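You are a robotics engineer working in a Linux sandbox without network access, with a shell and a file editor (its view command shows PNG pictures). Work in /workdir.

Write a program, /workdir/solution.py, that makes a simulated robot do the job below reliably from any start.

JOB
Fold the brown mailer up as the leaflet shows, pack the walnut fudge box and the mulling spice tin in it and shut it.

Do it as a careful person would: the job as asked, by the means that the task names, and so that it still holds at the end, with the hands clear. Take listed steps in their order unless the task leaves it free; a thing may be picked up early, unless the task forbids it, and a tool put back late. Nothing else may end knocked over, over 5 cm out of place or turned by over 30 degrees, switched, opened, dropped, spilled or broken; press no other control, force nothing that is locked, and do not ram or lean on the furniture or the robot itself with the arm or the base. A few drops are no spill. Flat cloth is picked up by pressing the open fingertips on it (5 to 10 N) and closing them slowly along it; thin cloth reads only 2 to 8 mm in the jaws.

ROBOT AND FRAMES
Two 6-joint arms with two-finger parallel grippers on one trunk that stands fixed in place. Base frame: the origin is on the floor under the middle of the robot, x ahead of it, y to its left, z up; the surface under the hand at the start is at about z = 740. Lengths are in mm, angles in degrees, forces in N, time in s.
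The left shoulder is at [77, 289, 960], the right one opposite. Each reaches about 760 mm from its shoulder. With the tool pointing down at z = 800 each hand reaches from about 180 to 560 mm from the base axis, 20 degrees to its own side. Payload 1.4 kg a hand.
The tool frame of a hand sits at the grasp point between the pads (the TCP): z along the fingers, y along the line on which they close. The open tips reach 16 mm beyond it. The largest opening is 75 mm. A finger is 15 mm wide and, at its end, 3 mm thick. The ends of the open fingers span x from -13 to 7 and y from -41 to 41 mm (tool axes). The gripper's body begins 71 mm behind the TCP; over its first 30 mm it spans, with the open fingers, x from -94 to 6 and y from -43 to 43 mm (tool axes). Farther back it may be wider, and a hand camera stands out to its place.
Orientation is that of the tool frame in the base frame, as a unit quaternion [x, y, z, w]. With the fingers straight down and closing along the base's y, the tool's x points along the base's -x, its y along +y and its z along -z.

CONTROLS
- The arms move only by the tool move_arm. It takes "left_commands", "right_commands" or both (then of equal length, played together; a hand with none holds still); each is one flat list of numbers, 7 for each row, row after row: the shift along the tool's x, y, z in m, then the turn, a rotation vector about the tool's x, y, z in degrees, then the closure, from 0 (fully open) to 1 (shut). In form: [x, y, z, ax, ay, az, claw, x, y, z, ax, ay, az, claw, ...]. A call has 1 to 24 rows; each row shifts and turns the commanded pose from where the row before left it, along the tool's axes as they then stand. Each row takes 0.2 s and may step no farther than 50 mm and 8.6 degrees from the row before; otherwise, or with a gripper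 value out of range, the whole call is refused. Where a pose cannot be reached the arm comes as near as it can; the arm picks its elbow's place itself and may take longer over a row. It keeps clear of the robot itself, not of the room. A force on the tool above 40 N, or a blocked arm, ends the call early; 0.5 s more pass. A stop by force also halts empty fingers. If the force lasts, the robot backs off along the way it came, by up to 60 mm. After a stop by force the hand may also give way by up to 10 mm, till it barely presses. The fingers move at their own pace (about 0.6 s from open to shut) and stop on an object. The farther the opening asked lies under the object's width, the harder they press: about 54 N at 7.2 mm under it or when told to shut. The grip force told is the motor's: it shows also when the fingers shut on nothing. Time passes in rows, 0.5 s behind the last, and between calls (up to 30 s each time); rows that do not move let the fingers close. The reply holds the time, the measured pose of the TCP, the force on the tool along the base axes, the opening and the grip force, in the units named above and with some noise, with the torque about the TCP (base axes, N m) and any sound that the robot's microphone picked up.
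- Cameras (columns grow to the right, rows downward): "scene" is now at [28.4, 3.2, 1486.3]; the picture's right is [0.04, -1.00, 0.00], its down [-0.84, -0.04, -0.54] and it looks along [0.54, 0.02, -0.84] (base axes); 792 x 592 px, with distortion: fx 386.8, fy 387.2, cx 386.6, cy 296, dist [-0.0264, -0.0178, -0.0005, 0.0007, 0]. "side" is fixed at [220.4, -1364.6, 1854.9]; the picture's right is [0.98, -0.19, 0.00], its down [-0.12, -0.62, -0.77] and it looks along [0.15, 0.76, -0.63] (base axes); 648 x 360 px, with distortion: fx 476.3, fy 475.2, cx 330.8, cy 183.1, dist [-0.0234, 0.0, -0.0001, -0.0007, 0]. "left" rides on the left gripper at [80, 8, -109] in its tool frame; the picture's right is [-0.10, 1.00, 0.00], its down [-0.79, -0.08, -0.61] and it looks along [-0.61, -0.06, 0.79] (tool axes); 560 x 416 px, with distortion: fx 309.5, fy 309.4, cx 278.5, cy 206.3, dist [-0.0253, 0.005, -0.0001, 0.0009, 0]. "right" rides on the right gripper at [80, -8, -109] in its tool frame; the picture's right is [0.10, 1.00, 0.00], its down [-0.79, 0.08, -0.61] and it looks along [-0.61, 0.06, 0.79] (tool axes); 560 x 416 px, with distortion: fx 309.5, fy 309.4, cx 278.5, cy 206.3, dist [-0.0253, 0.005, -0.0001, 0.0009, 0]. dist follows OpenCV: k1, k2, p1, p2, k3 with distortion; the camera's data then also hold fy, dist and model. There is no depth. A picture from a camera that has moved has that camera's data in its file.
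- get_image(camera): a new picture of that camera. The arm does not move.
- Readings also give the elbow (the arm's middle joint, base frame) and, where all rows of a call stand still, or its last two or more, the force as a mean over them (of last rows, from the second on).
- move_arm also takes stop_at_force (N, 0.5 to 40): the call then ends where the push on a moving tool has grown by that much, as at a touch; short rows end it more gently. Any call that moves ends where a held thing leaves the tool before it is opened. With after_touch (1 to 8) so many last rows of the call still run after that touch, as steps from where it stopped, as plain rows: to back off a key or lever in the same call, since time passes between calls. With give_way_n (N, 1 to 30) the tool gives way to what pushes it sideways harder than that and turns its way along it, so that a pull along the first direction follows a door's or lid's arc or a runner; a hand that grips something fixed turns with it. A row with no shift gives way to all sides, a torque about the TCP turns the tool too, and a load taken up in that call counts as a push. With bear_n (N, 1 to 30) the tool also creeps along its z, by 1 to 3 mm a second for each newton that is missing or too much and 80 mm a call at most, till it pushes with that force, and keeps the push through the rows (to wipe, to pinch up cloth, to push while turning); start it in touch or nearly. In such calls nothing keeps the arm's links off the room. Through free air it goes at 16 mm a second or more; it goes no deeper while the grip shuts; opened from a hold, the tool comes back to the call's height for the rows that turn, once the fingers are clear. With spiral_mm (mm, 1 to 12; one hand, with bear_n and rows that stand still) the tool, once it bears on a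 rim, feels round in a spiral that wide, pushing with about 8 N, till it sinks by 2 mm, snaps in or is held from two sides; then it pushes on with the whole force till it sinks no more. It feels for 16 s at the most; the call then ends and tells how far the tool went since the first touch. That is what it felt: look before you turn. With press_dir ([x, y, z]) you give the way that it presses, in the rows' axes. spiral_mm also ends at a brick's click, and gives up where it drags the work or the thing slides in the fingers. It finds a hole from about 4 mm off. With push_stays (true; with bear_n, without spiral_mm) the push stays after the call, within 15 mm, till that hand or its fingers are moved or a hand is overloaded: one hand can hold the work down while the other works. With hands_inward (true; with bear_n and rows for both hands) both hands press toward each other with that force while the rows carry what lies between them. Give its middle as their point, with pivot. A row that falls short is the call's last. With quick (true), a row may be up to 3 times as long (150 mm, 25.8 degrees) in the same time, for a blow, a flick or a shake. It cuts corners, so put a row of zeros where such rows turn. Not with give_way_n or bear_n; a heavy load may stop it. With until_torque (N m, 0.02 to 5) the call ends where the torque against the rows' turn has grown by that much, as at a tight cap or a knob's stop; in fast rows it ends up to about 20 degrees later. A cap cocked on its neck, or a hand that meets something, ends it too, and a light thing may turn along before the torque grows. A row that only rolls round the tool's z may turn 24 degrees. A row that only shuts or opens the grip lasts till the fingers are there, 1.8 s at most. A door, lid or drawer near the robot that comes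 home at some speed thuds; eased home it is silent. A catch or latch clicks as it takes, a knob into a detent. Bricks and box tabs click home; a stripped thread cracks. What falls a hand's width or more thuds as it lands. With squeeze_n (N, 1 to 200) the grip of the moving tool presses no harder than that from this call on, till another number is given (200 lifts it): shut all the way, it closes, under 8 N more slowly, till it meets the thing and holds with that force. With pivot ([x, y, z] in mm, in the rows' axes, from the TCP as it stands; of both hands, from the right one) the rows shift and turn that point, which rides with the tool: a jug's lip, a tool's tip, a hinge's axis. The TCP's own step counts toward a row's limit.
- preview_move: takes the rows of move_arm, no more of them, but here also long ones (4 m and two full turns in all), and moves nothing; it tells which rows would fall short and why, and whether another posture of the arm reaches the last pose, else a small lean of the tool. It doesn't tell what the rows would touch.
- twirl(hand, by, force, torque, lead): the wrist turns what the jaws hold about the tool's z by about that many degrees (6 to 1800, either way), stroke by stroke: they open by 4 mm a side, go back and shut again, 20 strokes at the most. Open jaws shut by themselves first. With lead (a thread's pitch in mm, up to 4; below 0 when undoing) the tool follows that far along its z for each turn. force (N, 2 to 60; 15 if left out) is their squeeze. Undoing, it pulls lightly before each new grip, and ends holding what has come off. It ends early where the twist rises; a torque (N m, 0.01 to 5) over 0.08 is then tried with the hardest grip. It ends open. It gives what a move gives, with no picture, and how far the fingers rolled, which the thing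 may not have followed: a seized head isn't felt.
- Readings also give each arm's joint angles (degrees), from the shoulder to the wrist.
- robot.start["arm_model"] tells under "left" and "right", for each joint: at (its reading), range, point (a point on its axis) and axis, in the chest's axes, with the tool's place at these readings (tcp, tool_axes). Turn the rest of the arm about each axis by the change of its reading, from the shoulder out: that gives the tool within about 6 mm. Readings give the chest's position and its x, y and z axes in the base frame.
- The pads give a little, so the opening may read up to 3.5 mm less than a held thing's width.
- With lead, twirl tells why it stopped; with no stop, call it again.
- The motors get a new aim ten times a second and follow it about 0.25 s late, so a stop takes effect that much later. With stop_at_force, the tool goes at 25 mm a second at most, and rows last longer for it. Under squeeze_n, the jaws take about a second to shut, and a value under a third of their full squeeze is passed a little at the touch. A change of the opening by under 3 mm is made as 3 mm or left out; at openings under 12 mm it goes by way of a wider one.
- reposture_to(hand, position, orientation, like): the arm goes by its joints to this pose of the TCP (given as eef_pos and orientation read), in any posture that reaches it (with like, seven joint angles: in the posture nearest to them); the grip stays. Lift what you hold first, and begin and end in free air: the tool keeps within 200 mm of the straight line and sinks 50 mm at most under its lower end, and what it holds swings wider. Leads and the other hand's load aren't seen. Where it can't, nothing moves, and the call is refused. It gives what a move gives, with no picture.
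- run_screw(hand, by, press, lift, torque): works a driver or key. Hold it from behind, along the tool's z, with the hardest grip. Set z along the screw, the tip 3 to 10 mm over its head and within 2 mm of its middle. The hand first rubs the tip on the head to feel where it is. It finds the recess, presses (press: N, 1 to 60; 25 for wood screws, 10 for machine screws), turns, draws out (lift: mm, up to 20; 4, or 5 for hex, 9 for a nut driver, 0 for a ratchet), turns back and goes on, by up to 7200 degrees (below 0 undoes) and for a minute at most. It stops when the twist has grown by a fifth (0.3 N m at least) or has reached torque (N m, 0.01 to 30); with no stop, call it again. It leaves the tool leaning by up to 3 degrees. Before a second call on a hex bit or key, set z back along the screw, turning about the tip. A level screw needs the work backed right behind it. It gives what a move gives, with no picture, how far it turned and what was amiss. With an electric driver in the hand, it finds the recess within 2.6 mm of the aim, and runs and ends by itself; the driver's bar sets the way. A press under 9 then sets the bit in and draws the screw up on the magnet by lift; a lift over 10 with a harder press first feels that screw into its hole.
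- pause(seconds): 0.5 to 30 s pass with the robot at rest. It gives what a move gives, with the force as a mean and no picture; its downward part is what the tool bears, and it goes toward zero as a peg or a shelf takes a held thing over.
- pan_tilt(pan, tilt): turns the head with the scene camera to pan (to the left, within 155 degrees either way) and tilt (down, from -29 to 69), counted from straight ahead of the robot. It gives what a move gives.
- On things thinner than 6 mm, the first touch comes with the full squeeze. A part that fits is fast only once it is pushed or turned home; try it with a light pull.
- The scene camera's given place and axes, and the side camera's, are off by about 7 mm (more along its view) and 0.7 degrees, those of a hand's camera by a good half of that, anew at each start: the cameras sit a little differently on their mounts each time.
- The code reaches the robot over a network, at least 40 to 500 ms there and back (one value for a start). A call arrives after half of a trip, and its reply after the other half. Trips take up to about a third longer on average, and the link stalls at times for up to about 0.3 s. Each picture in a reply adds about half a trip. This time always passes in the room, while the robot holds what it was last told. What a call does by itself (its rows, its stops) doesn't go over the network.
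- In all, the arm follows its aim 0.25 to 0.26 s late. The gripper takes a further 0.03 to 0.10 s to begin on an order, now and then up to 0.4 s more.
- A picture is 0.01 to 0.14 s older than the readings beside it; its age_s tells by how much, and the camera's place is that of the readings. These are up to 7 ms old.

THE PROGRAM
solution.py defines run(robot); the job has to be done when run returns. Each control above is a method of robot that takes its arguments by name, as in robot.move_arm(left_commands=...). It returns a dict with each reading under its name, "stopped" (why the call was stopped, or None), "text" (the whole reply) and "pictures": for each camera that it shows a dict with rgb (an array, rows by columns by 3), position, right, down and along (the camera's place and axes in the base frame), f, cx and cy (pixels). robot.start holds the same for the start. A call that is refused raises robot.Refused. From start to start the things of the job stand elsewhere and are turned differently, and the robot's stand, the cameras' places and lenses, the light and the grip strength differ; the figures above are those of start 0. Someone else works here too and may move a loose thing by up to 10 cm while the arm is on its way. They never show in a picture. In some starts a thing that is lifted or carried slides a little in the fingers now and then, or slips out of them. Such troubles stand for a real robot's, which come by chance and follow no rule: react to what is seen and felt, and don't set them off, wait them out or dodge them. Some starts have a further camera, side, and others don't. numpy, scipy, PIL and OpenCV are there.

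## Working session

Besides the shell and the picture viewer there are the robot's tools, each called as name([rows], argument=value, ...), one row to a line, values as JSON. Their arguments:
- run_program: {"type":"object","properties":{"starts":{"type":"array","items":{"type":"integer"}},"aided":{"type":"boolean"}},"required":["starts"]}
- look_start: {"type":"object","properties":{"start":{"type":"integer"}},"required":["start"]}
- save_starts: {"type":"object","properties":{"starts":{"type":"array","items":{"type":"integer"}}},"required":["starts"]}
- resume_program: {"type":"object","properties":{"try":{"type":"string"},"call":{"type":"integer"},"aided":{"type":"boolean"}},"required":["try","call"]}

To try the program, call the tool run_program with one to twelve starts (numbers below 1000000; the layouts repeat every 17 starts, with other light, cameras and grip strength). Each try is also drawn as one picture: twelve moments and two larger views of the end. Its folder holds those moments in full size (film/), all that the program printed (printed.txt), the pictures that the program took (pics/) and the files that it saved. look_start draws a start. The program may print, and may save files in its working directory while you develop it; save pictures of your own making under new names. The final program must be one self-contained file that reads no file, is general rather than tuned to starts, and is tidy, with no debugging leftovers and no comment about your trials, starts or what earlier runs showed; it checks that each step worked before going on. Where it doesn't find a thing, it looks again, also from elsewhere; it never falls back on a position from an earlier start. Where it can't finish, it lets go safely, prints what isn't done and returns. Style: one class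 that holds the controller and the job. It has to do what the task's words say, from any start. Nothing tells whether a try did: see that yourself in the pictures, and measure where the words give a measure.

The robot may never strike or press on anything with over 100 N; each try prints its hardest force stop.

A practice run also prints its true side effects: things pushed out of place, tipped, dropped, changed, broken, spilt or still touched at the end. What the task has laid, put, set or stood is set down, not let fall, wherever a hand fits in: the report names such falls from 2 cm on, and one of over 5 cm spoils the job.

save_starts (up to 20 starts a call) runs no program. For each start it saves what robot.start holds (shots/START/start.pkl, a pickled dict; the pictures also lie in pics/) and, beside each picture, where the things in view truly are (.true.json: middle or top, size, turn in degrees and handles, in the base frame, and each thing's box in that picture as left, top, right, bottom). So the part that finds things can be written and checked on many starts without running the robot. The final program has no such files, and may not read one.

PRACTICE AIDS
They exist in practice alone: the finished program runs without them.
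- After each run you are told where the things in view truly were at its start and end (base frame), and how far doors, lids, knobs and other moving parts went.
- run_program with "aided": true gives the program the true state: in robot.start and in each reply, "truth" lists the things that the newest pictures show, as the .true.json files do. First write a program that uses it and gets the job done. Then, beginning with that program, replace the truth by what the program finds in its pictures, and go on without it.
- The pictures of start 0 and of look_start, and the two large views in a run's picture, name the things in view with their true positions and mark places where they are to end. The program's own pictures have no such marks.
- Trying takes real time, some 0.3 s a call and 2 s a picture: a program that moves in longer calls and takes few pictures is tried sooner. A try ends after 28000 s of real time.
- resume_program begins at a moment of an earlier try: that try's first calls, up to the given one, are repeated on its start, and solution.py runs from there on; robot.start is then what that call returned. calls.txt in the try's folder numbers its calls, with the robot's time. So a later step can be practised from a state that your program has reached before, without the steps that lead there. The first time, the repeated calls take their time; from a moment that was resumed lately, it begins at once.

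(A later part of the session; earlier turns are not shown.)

run_program(starts=[108,112,117,118], aided=true)

```text
start 108: the program ran to its end; ended at 392 s after 225 calls; force stops 0; side effects: none; picture: runs/083_start108/film.png
truly, at the start (base frame, mm): brown mailer middle [427.0, 8.0, 741.0], turned -85.0 degrees; walnut fudge box middle [492.0, 307.0, 750.0], turned -92.0 degrees; brown mailer inside top [431.0, 9.0, 743.0], turned -85.0 degrees; mulling spice tin middle [454.0, -302.0, 749.0], turned -99.0 degrees; brown mailer left front ear middle [329.0, 122.0, 741.0], turned to -0.0 degrees (shut 90.0, open 0.0); brown mailer left outer wall middle [417.0, 138.0, 741.0], turned to -0.0 degrees (shut 90.0, open 0.0); brown mailer left wall top middle [414.0, 173.0, 741.0], turned to 0.0 degrees (shut 90.0, open 0.0); brown mailer front wall middle [337.0, 1.0, 741.0], turned to 0.0 degrees (shut 90.0, open 0.0); brown mailer left inner wall middle [411.0, 207.0, 741.0], turned to 0.0 degrees (shut 90.0, open 0.0); brown mailer left back ear middle [506.0, 136.0, 741.0], turned to 0.0 degrees (shut 90.0, open 0.0); brown mailer back wall middle [518.0, 15.0, 741.0], turned to -0.0 degrees (shut 90.0, open 0.0); brown mailer right front ear middle [348.0, -120.0, 741.0], turned to -0.0 degrees (shut 90.0, open 0.0); brown mailer right outer wall middle [438.0, -121.0, 741.0], turned to -0.0 degrees (shut 90.0, open 0.0); brown mailer left lid wing middle [598.0, 133.0, 741.0], turned to 0.0 degrees (shut 90.0, open 0.0); brown mailer right wall top middle [440.0, -156.0, 741.0], turned to 0.0 degrees (shut 90.0, open 0.0); brown mailer lid middle [606.0, 23.0, 741.0], turned to -0.0 degrees (shut 90.0, open 0.0)
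truly, at the end (base frame, mm): brown mailer middle [378.0, -11.0, 742.0], turned -85.0 degrees; walnut fudge box middle [344.0, 373.0, 750.0], turned -179.0 degrees; brown mailer inside top [382.0, -10.0, 743.0], turned -85.0 degrees; mulling spice tin middle [359.0, -395.0, 749.0], turned -178.0 degrees; brown mailer left inner wall middle [360.0, 188.0, 742.0], turned to 0.0 degrees (shut 90.0, open 0.0); brown mailer right inner wall middle [396.0, -209.0, 743.0], turned to 0.6 degrees (shut 90.0, open 0.0); brown mailer left wall top middle [363.0, 153.0, 742.0], turned to 1.1 degrees (shut 90.0, open 0.0); brown mailer right front ear middle [326.0, -137.0, 771.0], turned to -1.2 degrees (shut 90.0, open 0.0); brown mailer right wall top middle [393.0, -175.0, 742.0], turned to 1.1 degrees (shut 90.0, open 0.0); brown mailer left front ear middle [305.0, 104.0, 772.0], turned to 1.5 degrees (shut 90.0, open 0.0); brown mailer left outer wall middle [366.0, 119.0, 742.0], turned to -0.0 degrees (shut 90.0, open 0.0); brown mailer left lid wing middle [474.0, 109.0, 853.0], turned to -8.2 degrees (shut 90.0, open 0.0); brown mailer right outer wall middle [390.0, -140.0, 742.0], turned to 0.0 degrees (shut 90.0, open 0.0); brown mailer left back ear middle [434.0, 116.0, 771.0], turned to 7.3 degrees (shut 90.0, open 0.0); brown mailer right lid wing middle [495.0, -111.0, 853.0], turned to -10.4 degrees (shut 90.0, open 0.0); brown mailer right back ear middle [458.0, -125.0, 770.0], turned to 2.7 degrees (shut 90.0, open 0.0)
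truly, parts that move: brown mailer left front ear turns from 90 (shut) to 0 (open) degrees: -0 at the start, -9.7 to 11.2 on the way, 1.5 at the end; brown mailer left outer wall turns from 90 (shut) to 0 (open) degrees: -0 at the start, -1.4 to 0.7 on the way, -0 at the end; brown mailer left wall top turns from 90 (shut) to 0 (open) degrees: 0 at the start, 0 to 1.3 on the way, 1.1 at the end; brown mailer front wall turns from 90 (shut) to 0 (open) degrees: 0 at the start, 0 to 139.8 on the way, 83.1 at the end; brown mailer left inner wall turns from 90 (shut) to 0 (open) degrees: 0 at the start, 0 to 0 on the way, 0 at the end; brown mailer left back ear turns from 90 (shut) to 0 (open) degrees: 0 at the start, 0 to 19.8 on the way, 7.3 at the end; brown mailer back wall turns from 90 (shut) to 0 (open) degrees: -0 at the start, -0 to 130.4 on the way, 68.3 at the end; brown mailer right front ear turns from 90 (shut) to 0 (open) degrees: -0 at the start, -7.3 to 1.7 on the way, -1.2 at the end
LOG  done 6 t 392.4

start 112: the program ran to its end; ended at 373 s after 217 calls; force stops 0; side effects: none; picture: runs/083_start112/film.png
truly, at the start (base frame, mm): brown mailer middle [329.0, 89.0, 741.0], turned -58.0 degrees; walnut fudge box middle [350.0, 386.0, 750.0], turned -91.0 degrees; brown mailer inside top [332.0, 92.0, 743.0], turned -58.0 degrees; mulling spice tin middle [342.0, -267.0, 749.0], turned -98.0 degrees; brown mailer right front ear middle [317.0, -60.0, 741.0], turned to -0.0 degrees (shut 90.0, open 0.0); brown mailer front wall middle [252.0, 42.0, 741.0], turned to 0.0 degrees (shut 90.0, open 0.0); brown mailer right outer wall middle [397.0, -21.0, 741.0], turned to -0.0 degrees (shut 90.0, open 0.0); brown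 mailer right wall top middle [416.0, -51.0, 741.0], turned to 0.0 degrees (shut 90.0, open 0.0); brown mailer right inner wall middle [434.0, -80.0, 741.0], turned to 0.0 degrees (shut 90.0, open 0.0); brown mailer left front ear middle [189.0, 145.0, 741.0], turned to -0.0 degrees (shut 90.0, open 0.0); brown mailer right back ear middle [468.0, 34.0, 741.0], turned to 0.0 degrees (shut 90.0, open 0.0); brown mailer back wall middle [406.0, 137.0, 741.0], turned to -0.0 degrees (shut 90.0, open 0.0); brown mailer left outer wall middle [260.0, 200.0, 741.0], turned to -0.0 degrees (shut 90.0, open 0.0); brown mailer left wall top middle [242.0, 230.0, 741.0], turned to 0.0 degrees (shut 90.0, open 0.0); brown mailer left back ear middle [341.0, 239.0, 741.0], turned to 0.0 degrees (shut 90.0, open 0.0); brown mailer left inner wall middle [224.0, 259.0, 741.0], turned to 0.0 degrees (shut 90.0, open 0.0)
truly, at the end (base frame, mm): brown mailer middle [387.0, 10.0, 741.0], turned -83.0 degrees; walnut fudge box middle [350.0, 386.0, 750.0], turned -91.0 degrees; brown mailer inside top [391.0, 10.0, 743.0], turned -83.0 degrees; mulling spice tin middle [369.0, -378.0, 749.0], turned -179.0 degrees; brown mailer left inner wall middle [362.0, 207.0, 742.0], turned to 0.0 degrees (shut 90.0, open 0.0); teal t-shirt middle [556.0, -529.0, 774.0], its own corners (two of the hem, then the upper outer ends) [[556.0, -598.0, 742.0], [557.0, -541.0, 741.0], [650.0, -501.0, 741.0], [475.0, -588.0, 745.0]], the middle of its top edge [562.0, -438.0, 741.0], 21% lying open; brown mailer right inner wall middle [413.0, -188.0, 742.0], turned to 0.1 degrees (shut 90.0, open 0.0); brown mailer left wall top middle [367.0, 173.0, 742.0], turned to 1.0 degrees (shut 90.0, open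 0.0); brown mailer right front ear middle [340.0, -118.0, 771.0], turned to -1.2 degrees (shut 90.0, open 0.0); brown mailer left front ear middle [311.0, 122.0, 772.0], turned to 1.5 degrees (shut 90.0, open 0.0); brown mailer right wall top middle [408.0, -154.0, 742.0], turned to 0.5 degrees (shut 90.0, open 0.0); brown mailer left lid wing middle [481.0, 133.0, 852.0], turned to -7.5 degrees (shut 90.0, open 0.0); brown mailer left outer wall middle [371.0, 139.0, 742.0], turned to 0.0 degrees (shut 90.0, open 0.0); brown mailer left back ear middle [441.0, 139.0, 770.0], turned to 1.4 degrees (shut 90.0, open 0.0); brown mailer right outer wall middle [404.0, -119.0, 742.0], turned to 0.0 degrees (shut 90.0, open 0.0); brown mailer right back ear middle [472.0, -101.0, 770.0], turned to 1.3 degrees (shut 90.0, open 0.0)
truly, parts that move: brown mailer right front ear turns from 90 (shut) to 0 (open) degrees: -0 at the start, -7.9 to 9.2 on the way, -1.2 at the end; brown mailer front wall turns from 90 (shut) to 0 (open) degrees: 0 at the start, 0 to 140.1 on the way, 83.2 at the end; brown mailer right outer wall turns from 90 (shut) to 0 (open) degrees: -0 at the start, -0.7 to 0.2 on the way, 0 at the end; brown mailer right wall top turns from 90 (shut) to 0 (open) degrees: 0 at the start, 0 to 0.5 on the way, 0.5 at the end; brown mailer right inner wall turns from 90 (shut) to 0 (open) degrees: 0 at the start, 0 to 0.1 on the way, 0.1 at the end; brown mailer left front ear turns from 90 (shut) to 0 (open) degrees: -0 at the start, -10 to 6.9 on the way, 1.5 at the end; brown mailer right back ear turns from 90 (shut) to 0 (open) degrees: 0 at the start, -0.8 to 12.6 on the way, 1.3 at the end; brown mailer back wall turns from 90 (shut) to 0 (open) degrees: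 -0 at the start, -0 to 128.5 on the way, 67.5 at the end
LOG 4:2 done 6 t 372.9

start 117: the program ran to its end; ended at 411 s after 220 calls; force stops 0; side effects: none; picture: runs/083_start117/film.png
truly, at the start (base frame, mm): brown mailer middle [282.0, -49.0, 741.0], turned -109.0 degrees; walnut fudge box middle [312.0, 255.0, 750.0], turned -90.0 degrees; brown mailer inside top [285.0, -51.0, 743.0], turned -109.0 degrees; mulling spice tin middle [316.0, -357.0, 749.0], turned -82.0 degrees; brown mailer right back ear middle [326.0, -193.0, 741.0], turned to 0.0 degrees (shut 90.0, open 0.0); brown mailer right lid wing middle [415.0, -213.0, 741.0], turned to 0.0 degrees (shut 90.0, open 0.0); brown mailer right wall top middle [227.0, -205.0, 741.0], turned to 0.0 degrees (shut 90.0, open 0.0); brown mailer right outer wall middle [239.0, -172.0, 741.0], turned to -0.0 degrees (shut 90.0, open 0.0); brown mailer right inner wall middle [216.0, -237.0, 741.0], turned to 0.0 degrees (shut 90.0, open 0.0); brown mailer left wall top middle [336.0, 106.0, 741.0], turned to 0.0 degrees (shut 90.0, open 0.0); brown mailer left outer wall middle [324.0, 73.0, 741.0], turned to -0.0 degrees (shut 90.0, open 0.0); brown mailer left inner wall middle [347.0, 139.0, 741.0], turned to 0.0 degrees (shut 90.0, open 0.0); brown mailer left front ear middle [237.0, 94.0, 741.0], turned to -0.0 degrees (shut 90.0, open 0.0); brown mailer left back ear middle [406.0, 36.0, 741.0], turned to 0.0 degrees (shut 90.0, open 0.0); brown mailer back wall middle [367.0, -79.0, 741.0], turned to -0.0 degrees (shut 90.0, open 0.0); brown mailer lid middle [451.0, -109.0, 741.0], turned to -0.0 degrees (shut 90.0, open 0.0)
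truly, at the end (base frame, mm): brown mailer middle [391.0, 0.0, 742.0], turned -89.0 degrees; walnut fudge box middle [367.0, 396.0, 750.0], turned 0.0 degrees; brown mailer inside top [395.0, 0.0, 743.0], turned -89.0 degrees; mulling spice tin middle [316.0, -357.0, 749.0], turned -82.0 degrees; brown mailer right inner wall middle [393.0, -199.0, 743.0], turned to 0.8 degrees (shut 90.0, open 0.0); brown mailer left inner wall middle [388.0, 199.0, 742.0], turned to 0.3 degrees (shut 90.0, open 0.0); brown mailer right wall top middle [393.0, -165.0, 742.0], turned to 1.1 degrees (shut 90.0, open 0.0); brown mailer right front ear middle [329.0, -122.0, 771.0], turned to -1.2 degrees (shut 90.0, open 0.0); teal t-shirt middle [506.0, -629.0, 774.0], its own corners (two of the hem, then the upper outer ends) [[506.0, -698.0, 742.0], [507.0, -641.0, 741.0], [600.0, -601.0, 741.0], [425.0, -688.0, 745.0]], the middle of its top edge [512.0, -538.0, 741.0], 21% lying open; brown mailer left wall top middle [388.0, 165.0, 742.0], turned to 0.7 degrees (shut 90.0, open 0.0); brown mailer left front ear middle [327.0, 120.0, 772.0], turned to 1.5 degrees (shut 90.0, open 0.0); brown mailer right outer wall middle [392.0, -130.0, 742.0], turned to 0.0 degrees (shut 90.0, open 0.0); brown mailer left outer wall middle [389.0, 130.0, 741.0], turned to -0.0 degrees (shut 90.0, open 0.0); brown mailer right back ear middle [461.0, -120.0, 770.0], turned to 5.0 degrees (shut 90.0, open 0.0); brown mailer right lid wing middle [502.0, -108.0, 851.0], turned to -7.3 degrees (shut 90.0, open 0.0); brown mailer left lid wing middle [500.0, 112.0, 851.0], turned to -10.5 degrees (shut 90.0, open 0.0)
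truly, parts that move: brown mailer right back ear turns from 90 (shut) to 0 (open) degrees: 0 at the start, -0.3 to 15.8 on the way, 5 at the end; brown mailer right lid wing turns from 90 (shut) to 0 (open) degrees: 0 at the start, -18.5 to 0 on the way, -7.3 at the end; brown mailer right wall top turns from 90 (shut) to 0 (open) degrees: 0 at the start, 0 to 2.5 on the way, 1.1 at the end; brown mailer right outer wall turns from 90 (shut) to 0 (open) degrees: -0 at the start, -3.1 to 0.1 on the way, 0 at the end; brown mailer right inner wall turns from 90 (shut) to 0 (open) degrees: 0 at the start, 0 to 0.8 on the way, 0.8 at the end; brown mailer left wall top turns from 90 (shut) to 0 (open) degrees: 0 at the start, 0 to 0.7 on the way, 0.7 at the end; brown mailer left outer wall turns from 90 (shut) to 0 (open) degrees: -0 at the start, -0.3 to 0.7 on the way, -0 at the end; brown mailer left inner wall turns from 90 (shut) to 0 (open) degrees: 0 at the start, 0 to 0.3 on the way, 0.3 at the end
LOG  done 6 t 410.5

start 118: the program ran to its end; ended at 357 s after 208 calls; force stops 0; side effects: none; picture: runs/083_start118/film.png
truly, at the start (base frame, mm): brown mailer middle [333.0, 18.0, 741.0], turned -67.0 degrees; walnut fudge box middle [362.0, 380.0, 750.0], turned -79.0 degrees; brown mailer inside top [337.0, 20.0, 743.0], turned -67.0 degrees; mulling spice tin middle [371.0, -276.0, 749.0], turned -96.0 degrees; brown mailer right front ear middle [298.0, -128.0, 741.0], turned to -0.0 degrees (shut 90.0, open 0.0); brown mailer right outer wall middle [384.0, -101.0, 741.0], turned to -0.0 degrees (shut 90.0, open 0.0); brown mailer right wall top middle [397.0, -134.0, 741.0], turned to 0.0 degrees (shut 90.0,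 open 0.0); brown mailer right inner wall middle [411.0, -165.0, 741.0], turned to 0.0 degrees (shut 90.0, open 0.0); brown mailer front wall middle [250.0, -17.0, 741.0], turned to 0.0 degrees (shut 90.0, open 0.0); brown mailer left outer wall middle [283.0, 138.0, 741.0], turned to -0.0 degrees (shut 90.0, open 0.0); brown mailer left wall top middle [270.0, 170.0, 741.0], turned to 0.0 degrees (shut 90.0, open 0.0); brown mailer left back ear middle [369.0, 165.0, 741.0], turned to 0.0 degrees (shut 90.0, open 0.0); brown mailer left inner wall middle [256.0, 202.0, 741.0], turned to 0.0 degrees (shut 90.0, open 0.0); brown mailer right back ear middle [463.0, -59.0, 741.0], turned to 0.0 degrees (shut 90.0, open 0.0); brown mailer left front ear middle [204.0, 96.0, 741.0], turned to -0.0 degrees (shut 90.0, open 0.0); brown mailer back wall middle [417.0, 54.0, 741.0], turned to -0.0 degrees (shut 90.0, open 0.0)
truly, at the end (base frame, mm): brown mailer middle [386.0, -1.0, 742.0], turned -86.0 degrees; walnut fudge box middle [362.0, 380.0, 750.0], turned -79.0 degrees; brown mailer inside top [390.0, -1.0, 743.0], turned -86.0 degrees; mulling spice tin middle [365.0, -390.0, 749.0], turned 3.0 degrees; brown mailer left inner wall middle [372.0, 198.0, 742.0], turned to -0.0 degrees (shut 90.0, open 0.0); brown mailer right inner wall middle [401.0, -200.0, 742.0], turned to 0.2 degrees (shut 90.0, open 0.0); teal t-shirt middle [556.0, -529.0, 774.0], its own corners (two of the hem, then the upper outer ends) [[556.0, -598.0, 742.0], [557.0, -541.0, 741.0], [650.0, -501.0, 741.0], [475.0, -588.0, 745.0]], the middle of its top edge [562.0, -438.0, 741.0], 21% lying open; brown mailer left wall top middle [374.0, 163.0, 742.0], turned to 1.1 degrees (shut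 90.0, open 0.0); brown mailer left front ear middle [316.0, 115.0, 772.0], turned to 1.5 degrees (shut 90.0, open 0.0); brown mailer right wall top middle [398.0, -165.0, 742.0], turned to 1.1 degrees (shut 90.0, open 0.0); brown mailer right front ear middle [332.0, -127.0, 771.0], turned to -1.2 degrees (shut 90.0, open 0.0); brown mailer left outer wall middle [377.0, 129.0, 741.0], turned to -0.0 degrees (shut 90.0, open 0.0); brown mailer left lid wing middle [481.0, 116.0, 854.0], turned to -8.5 degrees (shut 90.0, open 0.0); brown mailer right outer wall middle [396.0, -131.0, 742.0], turned to 0.0 degrees (shut 90.0, open 0.0); brown mailer left back ear middle [444.0, 125.0, 771.0], turned to 5.5 degrees (shut 90.0, open 0.0); brown mailer right lid wing middle [497.0, -103.0, 854.0], turned to -8.1 degrees (shut 90.0, open 0.0)
truly, parts that move: brown mailer right front ear turns from 90 (shut) to 0 (open) degrees: -0 at the start, -7.6 to 1 on the way, -1.2 at the end; brown mailer right outer wall turns from 90 (shut) to 0 (open) degrees: -0 at the start, -8.2 to 0.2 on the way, 0 at the end; brown mailer right wall top turns from 90 (shut) to 0 (open) degrees: 0 at the start, 0 to 8.1 on the way, 1.1 at the end; brown mailer right inner wall turns from 90 (shut) to 0 (open) degrees: 0 at the start, 0 to 0.2 on the way, 0.2 at the end; brown mailer front wall turns from 90 (shut) to 0 (open) degrees: 0 at the start, 0 to 139.9 on the way, 83.2 at the end; brown mailer left outer wall turns from 90 (shut) to 0 (open) degrees: -0 at the start, -6.4 to 0.4 on the way, -0 at the end; brown mailer left wall top turns from 90 (shut) to 0 (open) degrees: 0 at the start, 0 to 7.1 on the way, 1.1 at the end; brown mailer left back ear turns from 90 (shut) to 0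 (open) degrees: 0 at the start, -0.3 to 13.2 on the way, 5.5 at the end
LOG  done 6 t 356.5
```

```bash
cd /workdir; cp -r src src_083; grep -h "^pushed\|^near" runs/083_start108/log.txt | cut -c1-110; for d in runs/083_start*; do echo -n "$(basename $d | sed 's/_start/s/'):"; sed -n '/## raise the back/,/== 5/p' $d/log.txt | grep -c " up "|tr '\n' '/'; sed -n '/## raise the front/,/== 6/p' $d/log.txt | grep -c " up " | tr '\n' ' '; grep -c " slid " $d/log.txt; done; cd dev; python3 final.py
```

```text
pushed [([594.0, 307.0, 750.0], -89.0, 0), ([454.0, -302.0, 749.0], -99.0, 0)]
near [([507.0, 306.0, 750.0], -89.0, 0), ([454.0, -302.0, 749.0], -99.0, 0)]
near [([507.0, 306.0, 750.0], -89.0, 0), ([454.0, -302.0, 749.0], -99.0, 0)]
083s108:1/1 1
083s112:1/1 2
083s117:1/1 2
083s118:1/1 1
1605 lines
```

```bash
cd /workdir; ls; wc -l solution.py; head -60 solution.py
```

```text
dev
pics
runs
shots
solution.py
src
src_060
src_061
src_064
src_071
src_075
src_078
src_079
src_080
src_083
start0
tmp
1604 solution.py
"""Fold a one-piece mailer with two arms, pack two things in it and shut it.

Lengths are in mm and angles in degrees. The mailer's frame has its origin on the table under
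the middle of its floor, with u toward the lid, v to the left and z up.
"""
import re
from collections import namedtuple
from contextlib import suppress
from functools import partial
from itertools import product

import cv2
import numpy as np
from scipy.ndimage import gaussian_filter, grey_closing, map_coordinates, maximum_filter
from scipy.optimize import least_squares
from scipy.spatial.transform import Rotation

LEFT, RIGHT = 1, -1
NAME = {LEFT: 'left', RIGHT: 'right'}
TABLE = 740.0
CARD = 3.0
TRIES = 5

# The arms: the joints that move, their stiffness (N m/rad), flex (deg/N m) and play (deg).
JOINTS = [0, 1, 3, 4, 5, 6]
STIFFNESS = np.array([350, 420, 300, 18, 17, 15.])
FLEX = np.array([0, .02, .08, .2, .1, .06])
PLAY = np.array([0, 0, 0, .14, .1, .1])
STRAIGHT = 24.0  # the elbow's angle is kept above this, well short of a stretched arm
OPEN = 75.0
TIP = np.array([0, 0, 16.])
# A finger's cross sections in the tool's frame: z, least x, greatest x, thickness.
FINGER = np.array([(-50, -90, 6, 28), (-35, -50, 6, 18), (-20, -35, 6, 10), (0, -15, 6, 5), (16, -2, 5.5, 2.5)])
# The hand's outermost points in the tool's frame: open fingertips, body and camera.
HULL = np.array([(x, y * side, z) for x, y, z in ((0, 41, 16), (6, 52, -66), (-94, 52, -52), (91, 19, -98))
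                 for side in (1, -1)], float)
# What is calibrated for each arm, with its spread: joint zeros, the base's shift and tilt,
# the camera's shift and turn on its mount, and a common scale.
SPREAD = np.array([4] * 6 + [15] * 3 + [.3] * 2 + [4, 4, 6] + [.5] * 3 + [.003])
TYPICAL = np.array([0] * 9 + [-.1, -.8] + [0] * 6 + [.005])

# The panels of the left half as they lie flat: parent, a point of the crease, its axis, corners.
PANELS = {
    'floor': (None, None, None, [(-59, 98), (59, 98)]),
    'front': ('floor', (-59, 0), (0, 1), [(-121.5, 95), (-59, 95)]),
    'back': ('floor', (59, 0), (0, -1), [(59, 95), (121.5, 95)]),
    'lid': ('back', (122, 0), (0, -1), [(122, 87), (236, 87)]),
    'tuck': ('lid', (236, 0), (0, -1), [(236, 82), (277, 82), (287, 77), (291.5, 67)]),
    'front ear': ('front', (0, 95), (1, 0), [(-118, 95), (-118, 124), (-103.5, 148.3), (-62, 148.3), (-62, 95)]),
    'back ear': ('back', (0, 95), (1, 0), [(62, 95), (62, 148.3), (103.5, 148.3), (118, 124), (118, 95)]),
    'outer': ('floor', (0, 98.2), (1, 0), [(-59.5, 98), (-59.5, 161), (59.5, 161), (59.5, 98)]),
    'top': ('outer', (0, 161.3), (1, 0), [(-56, 161.3), (-56, 168.6), (56, 168.6), (56, 161.3)]),
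    'inner': ('top', (0, 168.6), (1, 0), [(-56, 168.6), (-54.5, 227), (54.5, 227), (56, 168.6)]),
    'wing': ('lid', (0, 87), (1, 0), [(124, 87), (127, 98), (133, 108.5), (143, 120), (156, 131), (172, 140),
                                      (212, 140), (228, 87)]),
}
WHOLE = ('floor', 'front', 'back', 'lid', 'tuck')
# How a side's outer wall, top and inner wall may lie when it is not locked.
SPRUNG = (48, 50, 62), (20, 55, 45), (10, 22, 60), (45, 10, 10), (0, 0, 0)
```

run_program(starts=[119,120,121,122,123,124,125,126,127,128,129,130])

```text
start 119: the program ran to its end; ended at 1115 s after 527 calls; force stops 0; side effects: none; picture: runs/084_start119/film.png
truly, at the start (base frame, mm): brown mailer middle [371.0, -37.0, 741.0], turned -75.0 degrees; walnut fudge box middle [422.0, 274.0, 750.0], turned -93.0 degrees; brown mailer inside top [375.0, -36.0, 743.0], turned -75.0 degrees; mulling spice tin middle [411.0, -343.0, 749.0], turned -93.0 degrees; brown mailer left wall top middle [329.0, 123.0, 741.0], turned to 0.0 degrees (shut 90.0, open 0.0); brown mailer left outer wall middle [338.0, 89.0, 741.0], turned to -0.0 degrees (shut 90.0, open 0.0); brown mailer left inner wall middle [320.0, 156.0, 741.0], turned to 0.0 degrees (shut 90.0, open 0.0); brown mailer right front ear middle [315.0, -177.0, 741.0], turned to -0.0 degrees (shut 90.0, open 0.0); brown mailer front wall middle [284.0, -60.0, 741.0], turned to 0.0 degrees (shut 90.0, open 0.0); brown mailer left front ear middle [254.0, 58.0, 741.0], turned to -0.0 degrees (shut 90.0, open 0.0); brown mailer right outer wall middle [404.0, -163.0, 741.0], turned to -0.0 degrees (shut 90.0, open 0.0); brown mailer left back ear middle [426.0, 103.0, 741.0], turned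 to 0.0 degrees (shut 90.0, open 0.0); brown mailer right wall top middle [413.0, -196.0, 741.0], turned to 0.0 degrees (shut 90.0, open 0.0); brown mailer right inner wall middle [422.0, -229.0, 741.0], turned to 0.0 degrees (shut 90.0, open 0.0); brown mailer right back ear middle [488.0, -131.0, 741.0], turned to 0.0 degrees (shut 90.0, open 0.0); brown mailer back wall middle [458.0, -14.0, 741.0], turned to -0.0 degrees (shut 90.0, open 0.0)
truly, at the end (base frame, mm): brown mailer middle [393.0, -3.0, 741.0], turned -91.0 degrees; walnut fudge box middle [403.0, -1.0, 753.0], turned -91.0 degrees; brown mailer inside top [397.0, -3.0, 743.0], turned -91.0 degrees; mulling spice tin middle [403.0, -5.0, 772.0], turned -91.0 degrees; brown mailer right wall top middle [392.0, -98.0, 805.0], turned to 85.6 degrees (shut 90.0, open 0.0); brown mailer right front ear middle [358.0, -97.0, 772.0], turned to 89.5 degrees (shut 90.0, open 0.0); brown mailer left wall top middle [394.0, 93.0, 804.0], turned to 92.9 degrees (shut 90.0, open 0.0); brown mailer right outer wall middle [391.0, -101.0, 773.0], turned to 89.6 degrees (shut 90.0, open 0.0); brown mailer left front ear middle [361.0, 93.0, 772.0], turned to 89.5 degrees (shut 90.0, open 0.0); brown mailer right inner wall middle [392.0, -94.0, 774.0], turned to 93.7 degrees (shut 90.0, open 0.0); brown mailer left outer wall middle [394.0, 96.0, 773.0], turned to 89.6 degrees (shut 90.0, open 0.0); brown mailer right lid wing middle [392.0, -88.0, 779.0], turned to 93.8 degrees (shut 90.0, open 0.0); brown mailer left inner wall middle [394.0, 89.0, 773.0], turned to 86.5 degrees (shut 90.0, open 0.0); brown mailer right back ear middle [424.0, -98.0, 771.0], turned to 89.5 degrees (shut 90.0, open 0.0); brown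 mailer left lid wing middle [395.0, 82.0, 779.0], turned to 95.7 degrees (shut 90.0, open 0.0); brown mailer left back ear middle [426.0, 92.0, 771.0], turned to 89.5 degrees (shut 90.0, open 0.0)
truly, parts that move: brown mailer left wall top turns from 90 (shut) to 0 (open) degrees: 0 at the start, 0 to 99.2 on the way, 92.9 at the end; brown mailer left outer wall turns from 90 (shut) to 0 (open) degrees: -0 at the start, -7.3 to 90.4 on the way, 89.6 at the end; brown mailer left inner wall turns from 90 (shut) to 0 (open) degrees: 0 at the start, 0 to 111.8 on the way, 86.5 at the end; brown mailer right front ear turns from 90 (shut) to 0 (open) degrees: -0 at the start, -11.3 to 158.1 on the way, 89.5 at the end; brown mailer front wall turns from 90 (shut) to 0 (open) degrees: 0 at the start, 0 to 141.7 on the way, 89.2 at the end; brown mailer left front ear turns from 90 (shut) to 0 (open) degrees: -0 at the start, -13.4 to 160.4 on the way, 89.5 at the end; brown mailer right outer wall turns from 90 (shut) to 0 (open) degrees: -0 at the start, -9.9 to 90.4 on the way, 89.6 at the end; brown mailer left back ear turns from 90 (shut) to 0 (open) degrees: 0 at the start, -0.9 to 152.2 on the way, 89.5 at the end
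clear the way: the mulling spice tin is not where it was
The mailer is folded, packed and shut.

start 120: the program ran to its end; ended at 1041 s after 526 calls; force stops 0; side effects: none; picture: runs/084_start120/film.png
truly, at the start (base frame, mm): brown mailer middle [370.0, 121.0, 741.0], turned -83.0 degrees; walnut fudge box middle [399.0, 478.0, 750.0], turned -88.0 degrees; brown mailer inside top [374.0, 121.0, 743.0], turned -83.0 degrees; mulling spice tin middle [443.0, -190.0, 749.0], turned -102.0 degrees; brown mailer right front ear middle [297.0, -10.0, 741.0], turned to -0.0 degrees (shut 90.0, open 0.0); brown mailer right outer wall middle [387.0, -8.0, 741.0], turned to -0.0 degrees (shut 90.0, open 0.0); brown mailer right wall top middle [391.0, -43.0, 741.0], turned to 0.0 degrees (shut 90.0, open 0.0); brown mailer right inner wall middle [395.0, -77.0, 741.0], turned to 0.0 degrees (shut 90.0, open 0.0); brown mailer front wall middle [281.0, 110.0, 741.0], turned to 0.0 degrees (shut 90.0, open 0.0); brown mailer right back ear middle [474.0, 12.0, 741.0], turned to 0.0 degrees (shut 90.0, open 0.0); brown mailer back wall middle [460.0, 132.0, 741.0], turned to -0.0 degrees (shut 90.0, open 0.0); brown mailer left front ear middle [267.0, 230.0, 741.0], turned to -0.0 degrees (shut 90.0, open 0.0); brown mailer left outer wall middle [354.0, 250.0, 741.0], turned to -0.0 degrees (shut 90.0, open 0.0); brown mailer right lid wing middle [563.0, 34.0, 741.0], turned to 0.0 degrees (shut 90.0, open 0.0); brown mailer left inner wall middle [345.0, 319.0, 741.0], turned to 0.0 degrees (shut 90.0, open 0.0); brown mailer left wall top middle [350.0, 285.0, 741.0], turned to 0.0 degrees (shut 90.0, open 0.0)
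truly, at the end (base frame, mm): brown mailer middle [396.0, -2.0, 741.0], turned -90.0 degrees; walnut fudge box middle [406.0, 0.0, 753.0], turned 89.0 degrees; brown mailer inside top [400.0, -2.0, 743.0], turned -90.0 degrees; mulling spice tin middle [407.0, -4.0, 772.0], turned -91.0 degrees; teal t-shirt middle [606.0, -429.0, 774.0], its own corners (two of the hem, then the upper outer ends) [[607.0, -498.0, 742.0], [607.0, -441.0, 741.0], [700.0, -401.0, 741.0], [525.0, -488.0, 745.0]], the middle of its top edge [612.0, -338.0, 741.0], 21% lying open; brown mailer right wall top middle [397.0, -97.0, 804.0], turned to 92.9 degrees (shut 90.0, open 0.0); brown mailer right front ear middle [363.0, -97.0, 772.0], turned to 89.5 degrees (shut 90.0, open 0.0); brown mailer left wall top middle [396.0, 93.0, 804.0], turned to 92.4 degrees (shut 90.0, open 0.0); brown mailer left front ear middle [363.0, 93.0, 772.0], turned to 89.5 degrees (shut 90.0, open 0.0); brown mailer right outer wall middle [397.0, -100.0, 773.0], turned to 89.6 degrees (shut 90.0, open 0.0); brown mailer left outer wall middle [396.0, 97.0, 773.0], turned to 89.6 degrees (shut 90.0, open 0.0); brown mailer right inner wall middle [397.0, -93.0, 773.0], turned to 86.5 degrees (shut 90.0, open 0.0); brown mailer right lid wing middle [397.0, -87.0, 779.0], turned to 93.7 degrees (shut 90.0, open 0.0); brown mailer left inner wall middle [396.0, 90.0, 773.0], turned to 87.0 degrees (shut 90.0, open 0.0); brown mailer left lid wing middle [397.0, 84.0, 779.0], turned to 93.8 degrees (shut 90.0, open 0.0); brown mailer right back ear middle [429.0, -97.0, 771.0], turned to 89.5 degrees (shut 90.0, open 0.0)
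truly, parts that move: brown mailer right front ear turns from 90 (shut) to 0 (open) degrees: -0 at the start, -8.2 to 159.9 on the way, 89.5 at the end; brown mailer right outer wall turns from 90 (shut) to 0 (open) degrees: -0 at the start, -0.4 to 90.4 on the way, 89.6 at the end; brown mailer right wall top turns from 90 (shut) to 0 (open) degrees: 0 at the start, 0 to 94.1 on the way, 92.9 at the end; brown mailer right inner wall turns from 90 (shut) to 0 (open) degrees: 0 at the start, 0 to 109.2 on the way, 86.5 at the end; brown mailer front wall turns from 90 (shut) to 0 (open) degrees: 0 at the start, 0 to 140.2 on the way, 89.2 at the end; brown mailer right back ear turns from 90 (shut) to 0 (open) degrees: 0 at the start, -2.5 to 157.9 on the way, 89.5 at the end; brown mailer back wall turns from 90 (shut) to 0 (open) degrees: -0 at the start, -0 to 131.9 on the way, 91.2 at the end; brown mailer left front ear turns from 90 (shut) to 0 (open) degrees: -0 at the start, -11.7 to 158.7 on the way, 89.5 at the end
The mailer is folded, packed and shut.

start 121: the program ran to its end; ended at 1171 s after 527 calls; force stops 0; side effects: none; picture: runs/084_start121/film.png
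truly, at the start (base frame, mm): brown mailer middle [407.0, 55.0, 741.0], turned -110.0 degrees; walnut fudge box middle [489.0, 379.0, 750.0], turned -78.0 degrees; brown mailer inside top [411.0, 54.0, 743.0], turned -110.0 degrees; mulling spice tin middle [482.0, -251.0, 749.0], turned -80.0 degrees; brown mailer front wall middle [322.0, 86.0, 741.0], turned to 0.0 degrees (shut 90.0, open 0.0); brown mailer left front ear middle [365.0, 200.0, 741.0], turned to -0.0 degrees (shut 90.0, open 0.0); brown mailer left outer wall middle [452.0, 177.0, 741.0], turned to -0.0 degrees (shut 90.0, open 0.0); brown mailer right front ear middle [281.0, -28.0, 741.0], turned to -0.0 degrees (shut 90.0, open 0.0); brown mailer left wall top middle [464.0, 210.0, 741.0], turned to 0.0 degrees (shut 90.0, open 0.0); brown mailer left inner wall middle [476.0, 242.0, 741.0], turned to 0.0 degrees (shut 90.0, open 0.0); brown mailer right outer wall middle [362.0, -67.0, 741.0], turned to -0.0 degrees (shut 90.0, open 0.0); brown mailer back wall middle [492.0, 24.0, 741.0], turned to -0.0 degrees (shut 90.0, open 0.0); brown mailer left back ear middle [533.0, 138.0, 741.0], turned to 0.0 degrees (shut 90.0, open 0.0); brown mailer right wall top middle [350.0, -99.0, 741.0], turned to 0.0 degrees (shut 90.0, open 0.0); brown mailer right back ear middle [449.0, -89.0, 741.0], turned to 0.0 degrees (shut 90.0, open 0.0); brown mailer right inner wall middle [338.0, -132.0, 741.0], turned to 0.0 degrees (shut 90.0, open 0.0)
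truly, at the end (base frame, mm): brown mailer middle [398.0, 7.0, 741.0], turned -90.0 degrees; walnut fudge box middle [408.0, 8.0, 753.0], turned -91.0 degrees; brown mailer inside top [402.0, 7.0, 743.0], turned -90.0 degrees; mulling spice tin middle [408.0, 7.0, 772.0], turned 89.0 degrees; brown mailer right wall top middle [399.0, -88.0, 804.0], turned to 92.9 degrees (shut 90.0, open 0.0); brown mailer right front ear middle [366.0, -88.0, 772.0], turned to 89.5 degrees (shut 90.0, open 0.0); brown mailer right outer wall middle [399.0, -91.0, 773.0], turned to 89.6 degrees (shut 90.0, open 0.0); brown mailer right inner wall middle [399.0, -84.0, 773.0], turned to 86.4 degrees (shut 90.0, open 0.0); brown mailer left wall top middle [398.0, 102.0, 804.0], turned to 92.8 degrees (shut 90.0, open 0.0); brown mailer right lid wing middle [399.0, -78.0, 779.0], turned to 93.8 degrees (shut 90.0, open 0.0); brown mailer left front ear middle [364.0, 102.0, 772.0], turned to 89.5 degrees (shut 90.0, open 0.0); brown mailer right back ear middle [431.0, -88.0, 771.0], turned to 89.5 degrees (shut 90.0, open 0.0); brown mailer left outer wall middle [397.0, 106.0, 773.0], turned to 89.6 degrees (shut 90.0, open 0.0); brown mailer left inner wall middle [398.0, 98.0, 773.0], turned to 86.6 degrees (shut 90.0, open 0.0); brown mailer left lid wing middle [398.0, 91.0, 779.0], turned to 97.5 degrees (shut 90.0, open 0.0); brown mailer left back ear middle [430.0, 102.0, 771.0], turned to 89.5 degrees (shut 90.0, open 0.0)
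truly, parts that move: brown mailer front wall turns from 90 (shut) to 0 (open) degrees: 0 at the start, 0 to 141.2 on the way, 89.4 at the end; brown mailer left front ear turns from 90 (shut) to 0 (open) degrees: -0 at the start, -13.1 to 161.1 on the way, 89.5 at the end; brown mailer left outer wall turns from 90 (shut) to 0 (open) degrees: -0 at the start, -0 to 90.4 on the way, 89.6 at the end; brown mailer right front ear turns from 90 (shut) to 0 (open) degrees: -0 at the start, -10.2 to 160.2 on the way, 89.5 at the end; brown mailer left wall top turns from 90 (shut) to 0 (open) degrees: 0 at the start, 0 to 98.8 on the way, 92.8 at the end; brown mailer left inner wall turns from 90 (shut) to 0 (open) degrees: 0 at the start, 0 to 106 on the way, 86.6 at the end; brown mailer right outer wall turns from 90 (shut) to 0 (open) degrees: -0 at the start, -0.2 to 90.5 on the way, 89.6 at the end; brown mailer back wall turns from 90 (shut) to 0 (open) degrees: -0 at the start, -0 to 131.5 on the way, 91 at the end
The mailer is folded, packed and shut.

start 122: the program ran to its end; ended at 929 s after 521 calls; force stops 0; side effects: none; picture: runs/084_start122/film.png
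truly, at the start (base frame, mm): brown mailer middle [419.0, -17.0, 741.0], turned -72.0 degrees; walnut fudge box middle [482.0, 275.0, 750.0], turned -78.0 degrees; brown mailer inside top [423.0, -16.0, 743.0], turned -72.0 degrees; mulling spice tin middle [489.0, -351.0, 749.0], turned -96.0 degrees; brown mailer right front ear middle [372.0, -160.0, 741.0], turned to -0.0 degrees (shut 90.0, open 0.0); brown mailer left front ear middle [296.0, 70.0, 741.0], turned to -0.0 degrees (shut 90.0, open 0.0); brown mailer right outer wall middle [460.0, -140.0, 741.0], turned to -0.0 degrees (shut 90.0, open 0.0); brown mailer left outer wall middle [378.0, 107.0, 741.0], turned to -0.0 degrees (shut 90.0, open 0.0); brown mailer right wall top middle [471.0, -173.0, 741.0], turned to 0.0 degrees (shut 90.0, open 0.0); brown mailer left wall top middle [367.0, 140.0, 741.0], turned to 0.0 degrees (shut 90.0, open 0.0); brown mailer left inner wall middle [357.0, 172.0, 741.0], turned to 0.0 degrees (shut 90.0, open 0.0); brown mailer right inner wall middle [481.0, -206.0, 741.0], turned to 0.0 degrees (shut 90.0, open 0.0); brown mailer front wall middle [333.0, -45.0, 741.0], turned to 0.0 degrees (shut 90.0, open 0.0); brown mailer left back ear middle [466.0, 126.0, 741.0], turned to 0.0 degrees (shut 90.0, open 0.0); brown mailer right back ear middle [542.0, -104.0, 741.0], turned to 0.0 degrees (shut 90.0, open 0.0); brown mailer back wall middle [505.0, 11.0, 741.0], turned to -0.0 degrees (shut 90.0, open 0.0)
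truly, at the end (base frame, mm): brown mailer middle [398.0, -4.0, 741.0], turned -89.0 degrees; walnut fudge box middle [408.0, -4.0, 753.0], turned -90.0 degrees; brown mailer inside top [402.0, -4.0, 743.0], turned -89.0 degrees; mulling spice tin middle [409.0, -5.0, 772.0], turned -90.0 degrees; brown mailer right wall top middle [399.0, -100.0, 805.0], turned to 85.9 degrees (shut 90.0, open 0.0); brown mailer left wall top middle [398.0, 91.0, 804.0], turned to 92.8 degrees (shut 90.0, open 0.0); brown mailer right front ear middle [366.0, -100.0, 772.0], turned to 89.5 degrees (shut 90.0, open 0.0); brown mailer left front ear middle [364.0, 90.0, 772.0], turned to 89.5 degrees (shut 90.0, open 0.0); brown mailer right outer wall middle [399.0, -103.0, 773.0], turned to 89.6 degrees (shut 90.0, open 0.0); brown mailer left outer wall middle [398.0, 94.0, 773.0], turned to 89.6 degrees (shut 90.0, open 0.0); brown mailer right inner wall middle [399.0, -96.0, 774.0], turned to 93.5 degrees (shut 90.0, open 0.0); brown mailer right lid wing middle [400.0, -90.0, 779.0], turned to 92.7 degrees (shut 90.0, open 0.0); brown mailer left inner wall middle [398.0, 87.0, 773.0], turned to 86.5 degrees (shut 90.0, open 0.0); brown mailer left lid wing middle [398.0, 80.0, 779.0], turned to 95.3 degrees (shut 90.0, open 0.0); brown mailer right back ear middle [431.0, -99.0, 771.0], turned to 89.5 degrees (shut 90.0, open 0.0); brown mailer left back ear middle [430.0, 91.0, 771.0], turned to 89.5 degrees (shut 90.0, open 0.0)
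truly, parts that move: brown mailer right front ear turns from 90 (shut) to 0 (open) degrees: -0 at the start, -9.1 to 159.9 on the way, 89.5 at the end; brown mailer left front ear turns from 90 (shut) to 0 (open) degrees: -0 at the start, -13 to 157.5 on the way, 89.5 at the end; brown mailer right outer wall turns from 90 (shut) to 0 (open) degrees: -0 at the start, -0.2 to 90.4 on the way, 89.6 at the end; brown mailer left outer wall turns from 90 (shut) to 0 (open) degrees: -0 at the start, -5.1 to 90.4 on the way, 89.6 at the end; brown mailer right wall top turns from 90 (shut) to 0 (open) degrees: 0 at the start, 0 to 87.6 on the way, 85.9 at the end; brown mailer left wall top turns from 90 (shut) to 0 (open) degrees: 0 at the start, 0 to 99.1 on the way, 92.8 at the end; brown mailer left inner wall turns from 90 (shut) to 0 (open) degrees: 0 at the start, 0 to 110.4 on the way, 86.5 at the end; brown mailer right inner wall turns from 90 (shut) to 0 (open) degrees: 0 at the start, 0 to 111.1 on the way, 93.5 at the end
The mailer is folded, packed and shut.

start 123: the program ran to its end; ended at 997 s after 529 calls; force stops 0; side effects: none; picture: runs/084_start123/film.png
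truly, at the start (base frame, mm): brown mailer middle [272.0, -24.0, 741.0], turned -107.0 degrees; walnut fudge box middle [328.0, 281.0, 750.0], turned -102.0 degrees; brown mailer inside top [276.0, -25.0, 743.0], turned -107.0 degrees; mulling spice tin middle [344.0, -349.0, 749.0], turned -73.0 degrees; brown mailer left outer wall middle [309.0, 101.0, 741.0], turned to -0.0 degrees (shut 90.0, open 0.0); brown mailer left wall top middle [319.0, 134.0, 741.0], turned to 0.0 degrees (shut 90.0, open 0.0); brown mailer left inner wall middle [329.0, 167.0, 741.0], turned to 0.0 degrees (shut 90.0, open 0.0); brown mailer left back ear middle [392.0, 67.0, 741.0], turned to 0.0 degrees (shut 90.0, open 0.0); brown mailer left front ear middle [221.0, 118.0, 741.0], turned to -0.0 degrees (shut 90.0, open 0.0); brown mailer back wall middle [359.0, -49.0, 741.0], turned to -0.0 degrees (shut 90.0, open 0.0); brown mailer front wall middle [186.0, 2.0, 741.0], turned to 0.0 degrees (shut 90.0, open 0.0); brown mailer left lid wing middle [477.0, 31.0, 741.0], turned to 0.0 degrees (shut 90.0, open 0.0); brown mailer lid middle [445.0, -75.0, 741.0], turned to -0.0 degrees (shut 90.0, open 0.0); brown mailer right outer wall middle [236.0, -148.0, 741.0], turned to -0.0 degrees (shut 90.0, open 0.0); brown mailer right back ear middle [324.0, -165.0, 741.0], turned to 0.0 degrees (shut 90.0, open 0.0); brown mailer right front ear middle [153.0, -114.0, 741.0], turned to -0.0 degrees (shut 90.0, open 0.0)
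truly, at the end (base frame, mm): brown mailer middle [396.0, 0.0, 741.0], turned -90.0 degrees; walnut fudge box middle [405.0, 1.0, 753.0], turned 89.0 degrees; brown mailer inside top [400.0, 0.0, 743.0], turned -90.0 degrees; mulling spice tin middle [405.0, -2.0, 772.0], turned 90.0 degrees; teal t-shirt middle [506.0, -629.0, 774.0], its own corners (two of the hem, then the upper outer ends) [[506.0, -698.0, 742.0], [507.0, -641.0, 741.0], [600.0, -601.0, 741.0], [425.0, -688.0, 745.0]], the middle of its top edge [512.0, -538.0, 741.0], 21% lying open; brown mailer left wall top middle [396.0, 95.0, 804.0], turned to 92.8 degrees (shut 90.0, open 0.0); brown mailer right wall top middle [396.0, -96.0, 805.0], turned to 86.7 degrees (shut 90.0, open 0.0); brown mailer left front ear middle [363.0, 95.0, 772.0], turned to 89.5 degrees (shut 90.0, open 0.0); brown mailer right front ear middle [363.0, -96.0, 772.0], turned to 89.5 degrees (shut 90.0, open 0.0); brown mailer left outer wall middle [396.0, 98.0, 773.0], turned to 89.6 degrees (shut 90.0, open 0.0); brown mailer right outer wall middle [396.0, -99.0, 773.0], turned to 89.6 degrees (shut 90.0, open 0.0); brown mailer left inner wall middle [396.0, 91.0, 773.0], turned to 86.5 degrees (shut 90.0, open 0.0); brown mailer left lid wing middle [396.0, 85.0, 779.0], turned to 94.2 degrees (shut 90.0, open 0.0); brown mailer right inner wall middle [396.0, -92.0, 774.0], turned to 92.7 degrees (shut 90.0, open 0.0); brown mailer right lid wing middle [397.0, -86.0, 779.0], turned to 93.5 degrees (shut 90.0, open 0.0); brown mailer left back ear middle [428.0, 95.0, 771.0], turned to 89.5 degrees (shut 90.0, open 0.0)
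truly, parts that move: brown mailer left outer wall turns from 90 (shut) to 0 (open) degrees: -0 at the start, -0.6 to 90.4 on the way, 89.6 at the end; brown mailer left wall top turns from 90 (shut) to 0 (open) degrees: 0 at the start, 0 to 99.3 on the way, 92.8 at the end; brown mailer left inner wall turns from 90 (shut) to 0 (open) degrees: 0 at the start, 0 to 109.2 on the way, 86.5 at the end; brown mailer left back ear turns from 90 (shut) to 0 (open) degrees: 0 at the start, -2.2 to 152.3 on the way, 89.5 at the end; brown mailer left front ear turns from 90 (shut) to 0 (open) degrees: -0 at the start, -12.4 to 160.4 on the way, 89.5 at the end; brown mailer back wall turns from 90 (shut) to 0 (open) degrees: -0 at the start, -0 to 128.9 on the way, 91.2 at the end; brown mailer front wall turns from 90 (shut) to 0 (open) degrees: 0 at the start, 0 to 140.3 on the way, 89.2 at the end; brown mailer left lid wing turns from 90 (shut) to 0 (open) degrees: 0 at the start, -23.8 to 159.1 on the way, 94.2 at the end
The mailer is folded, packed and shut.

start 124: the program ran to its end; ended at 1037 s after 555 calls; force stops 0; side effects: none; picture: runs/084_start124/film.png
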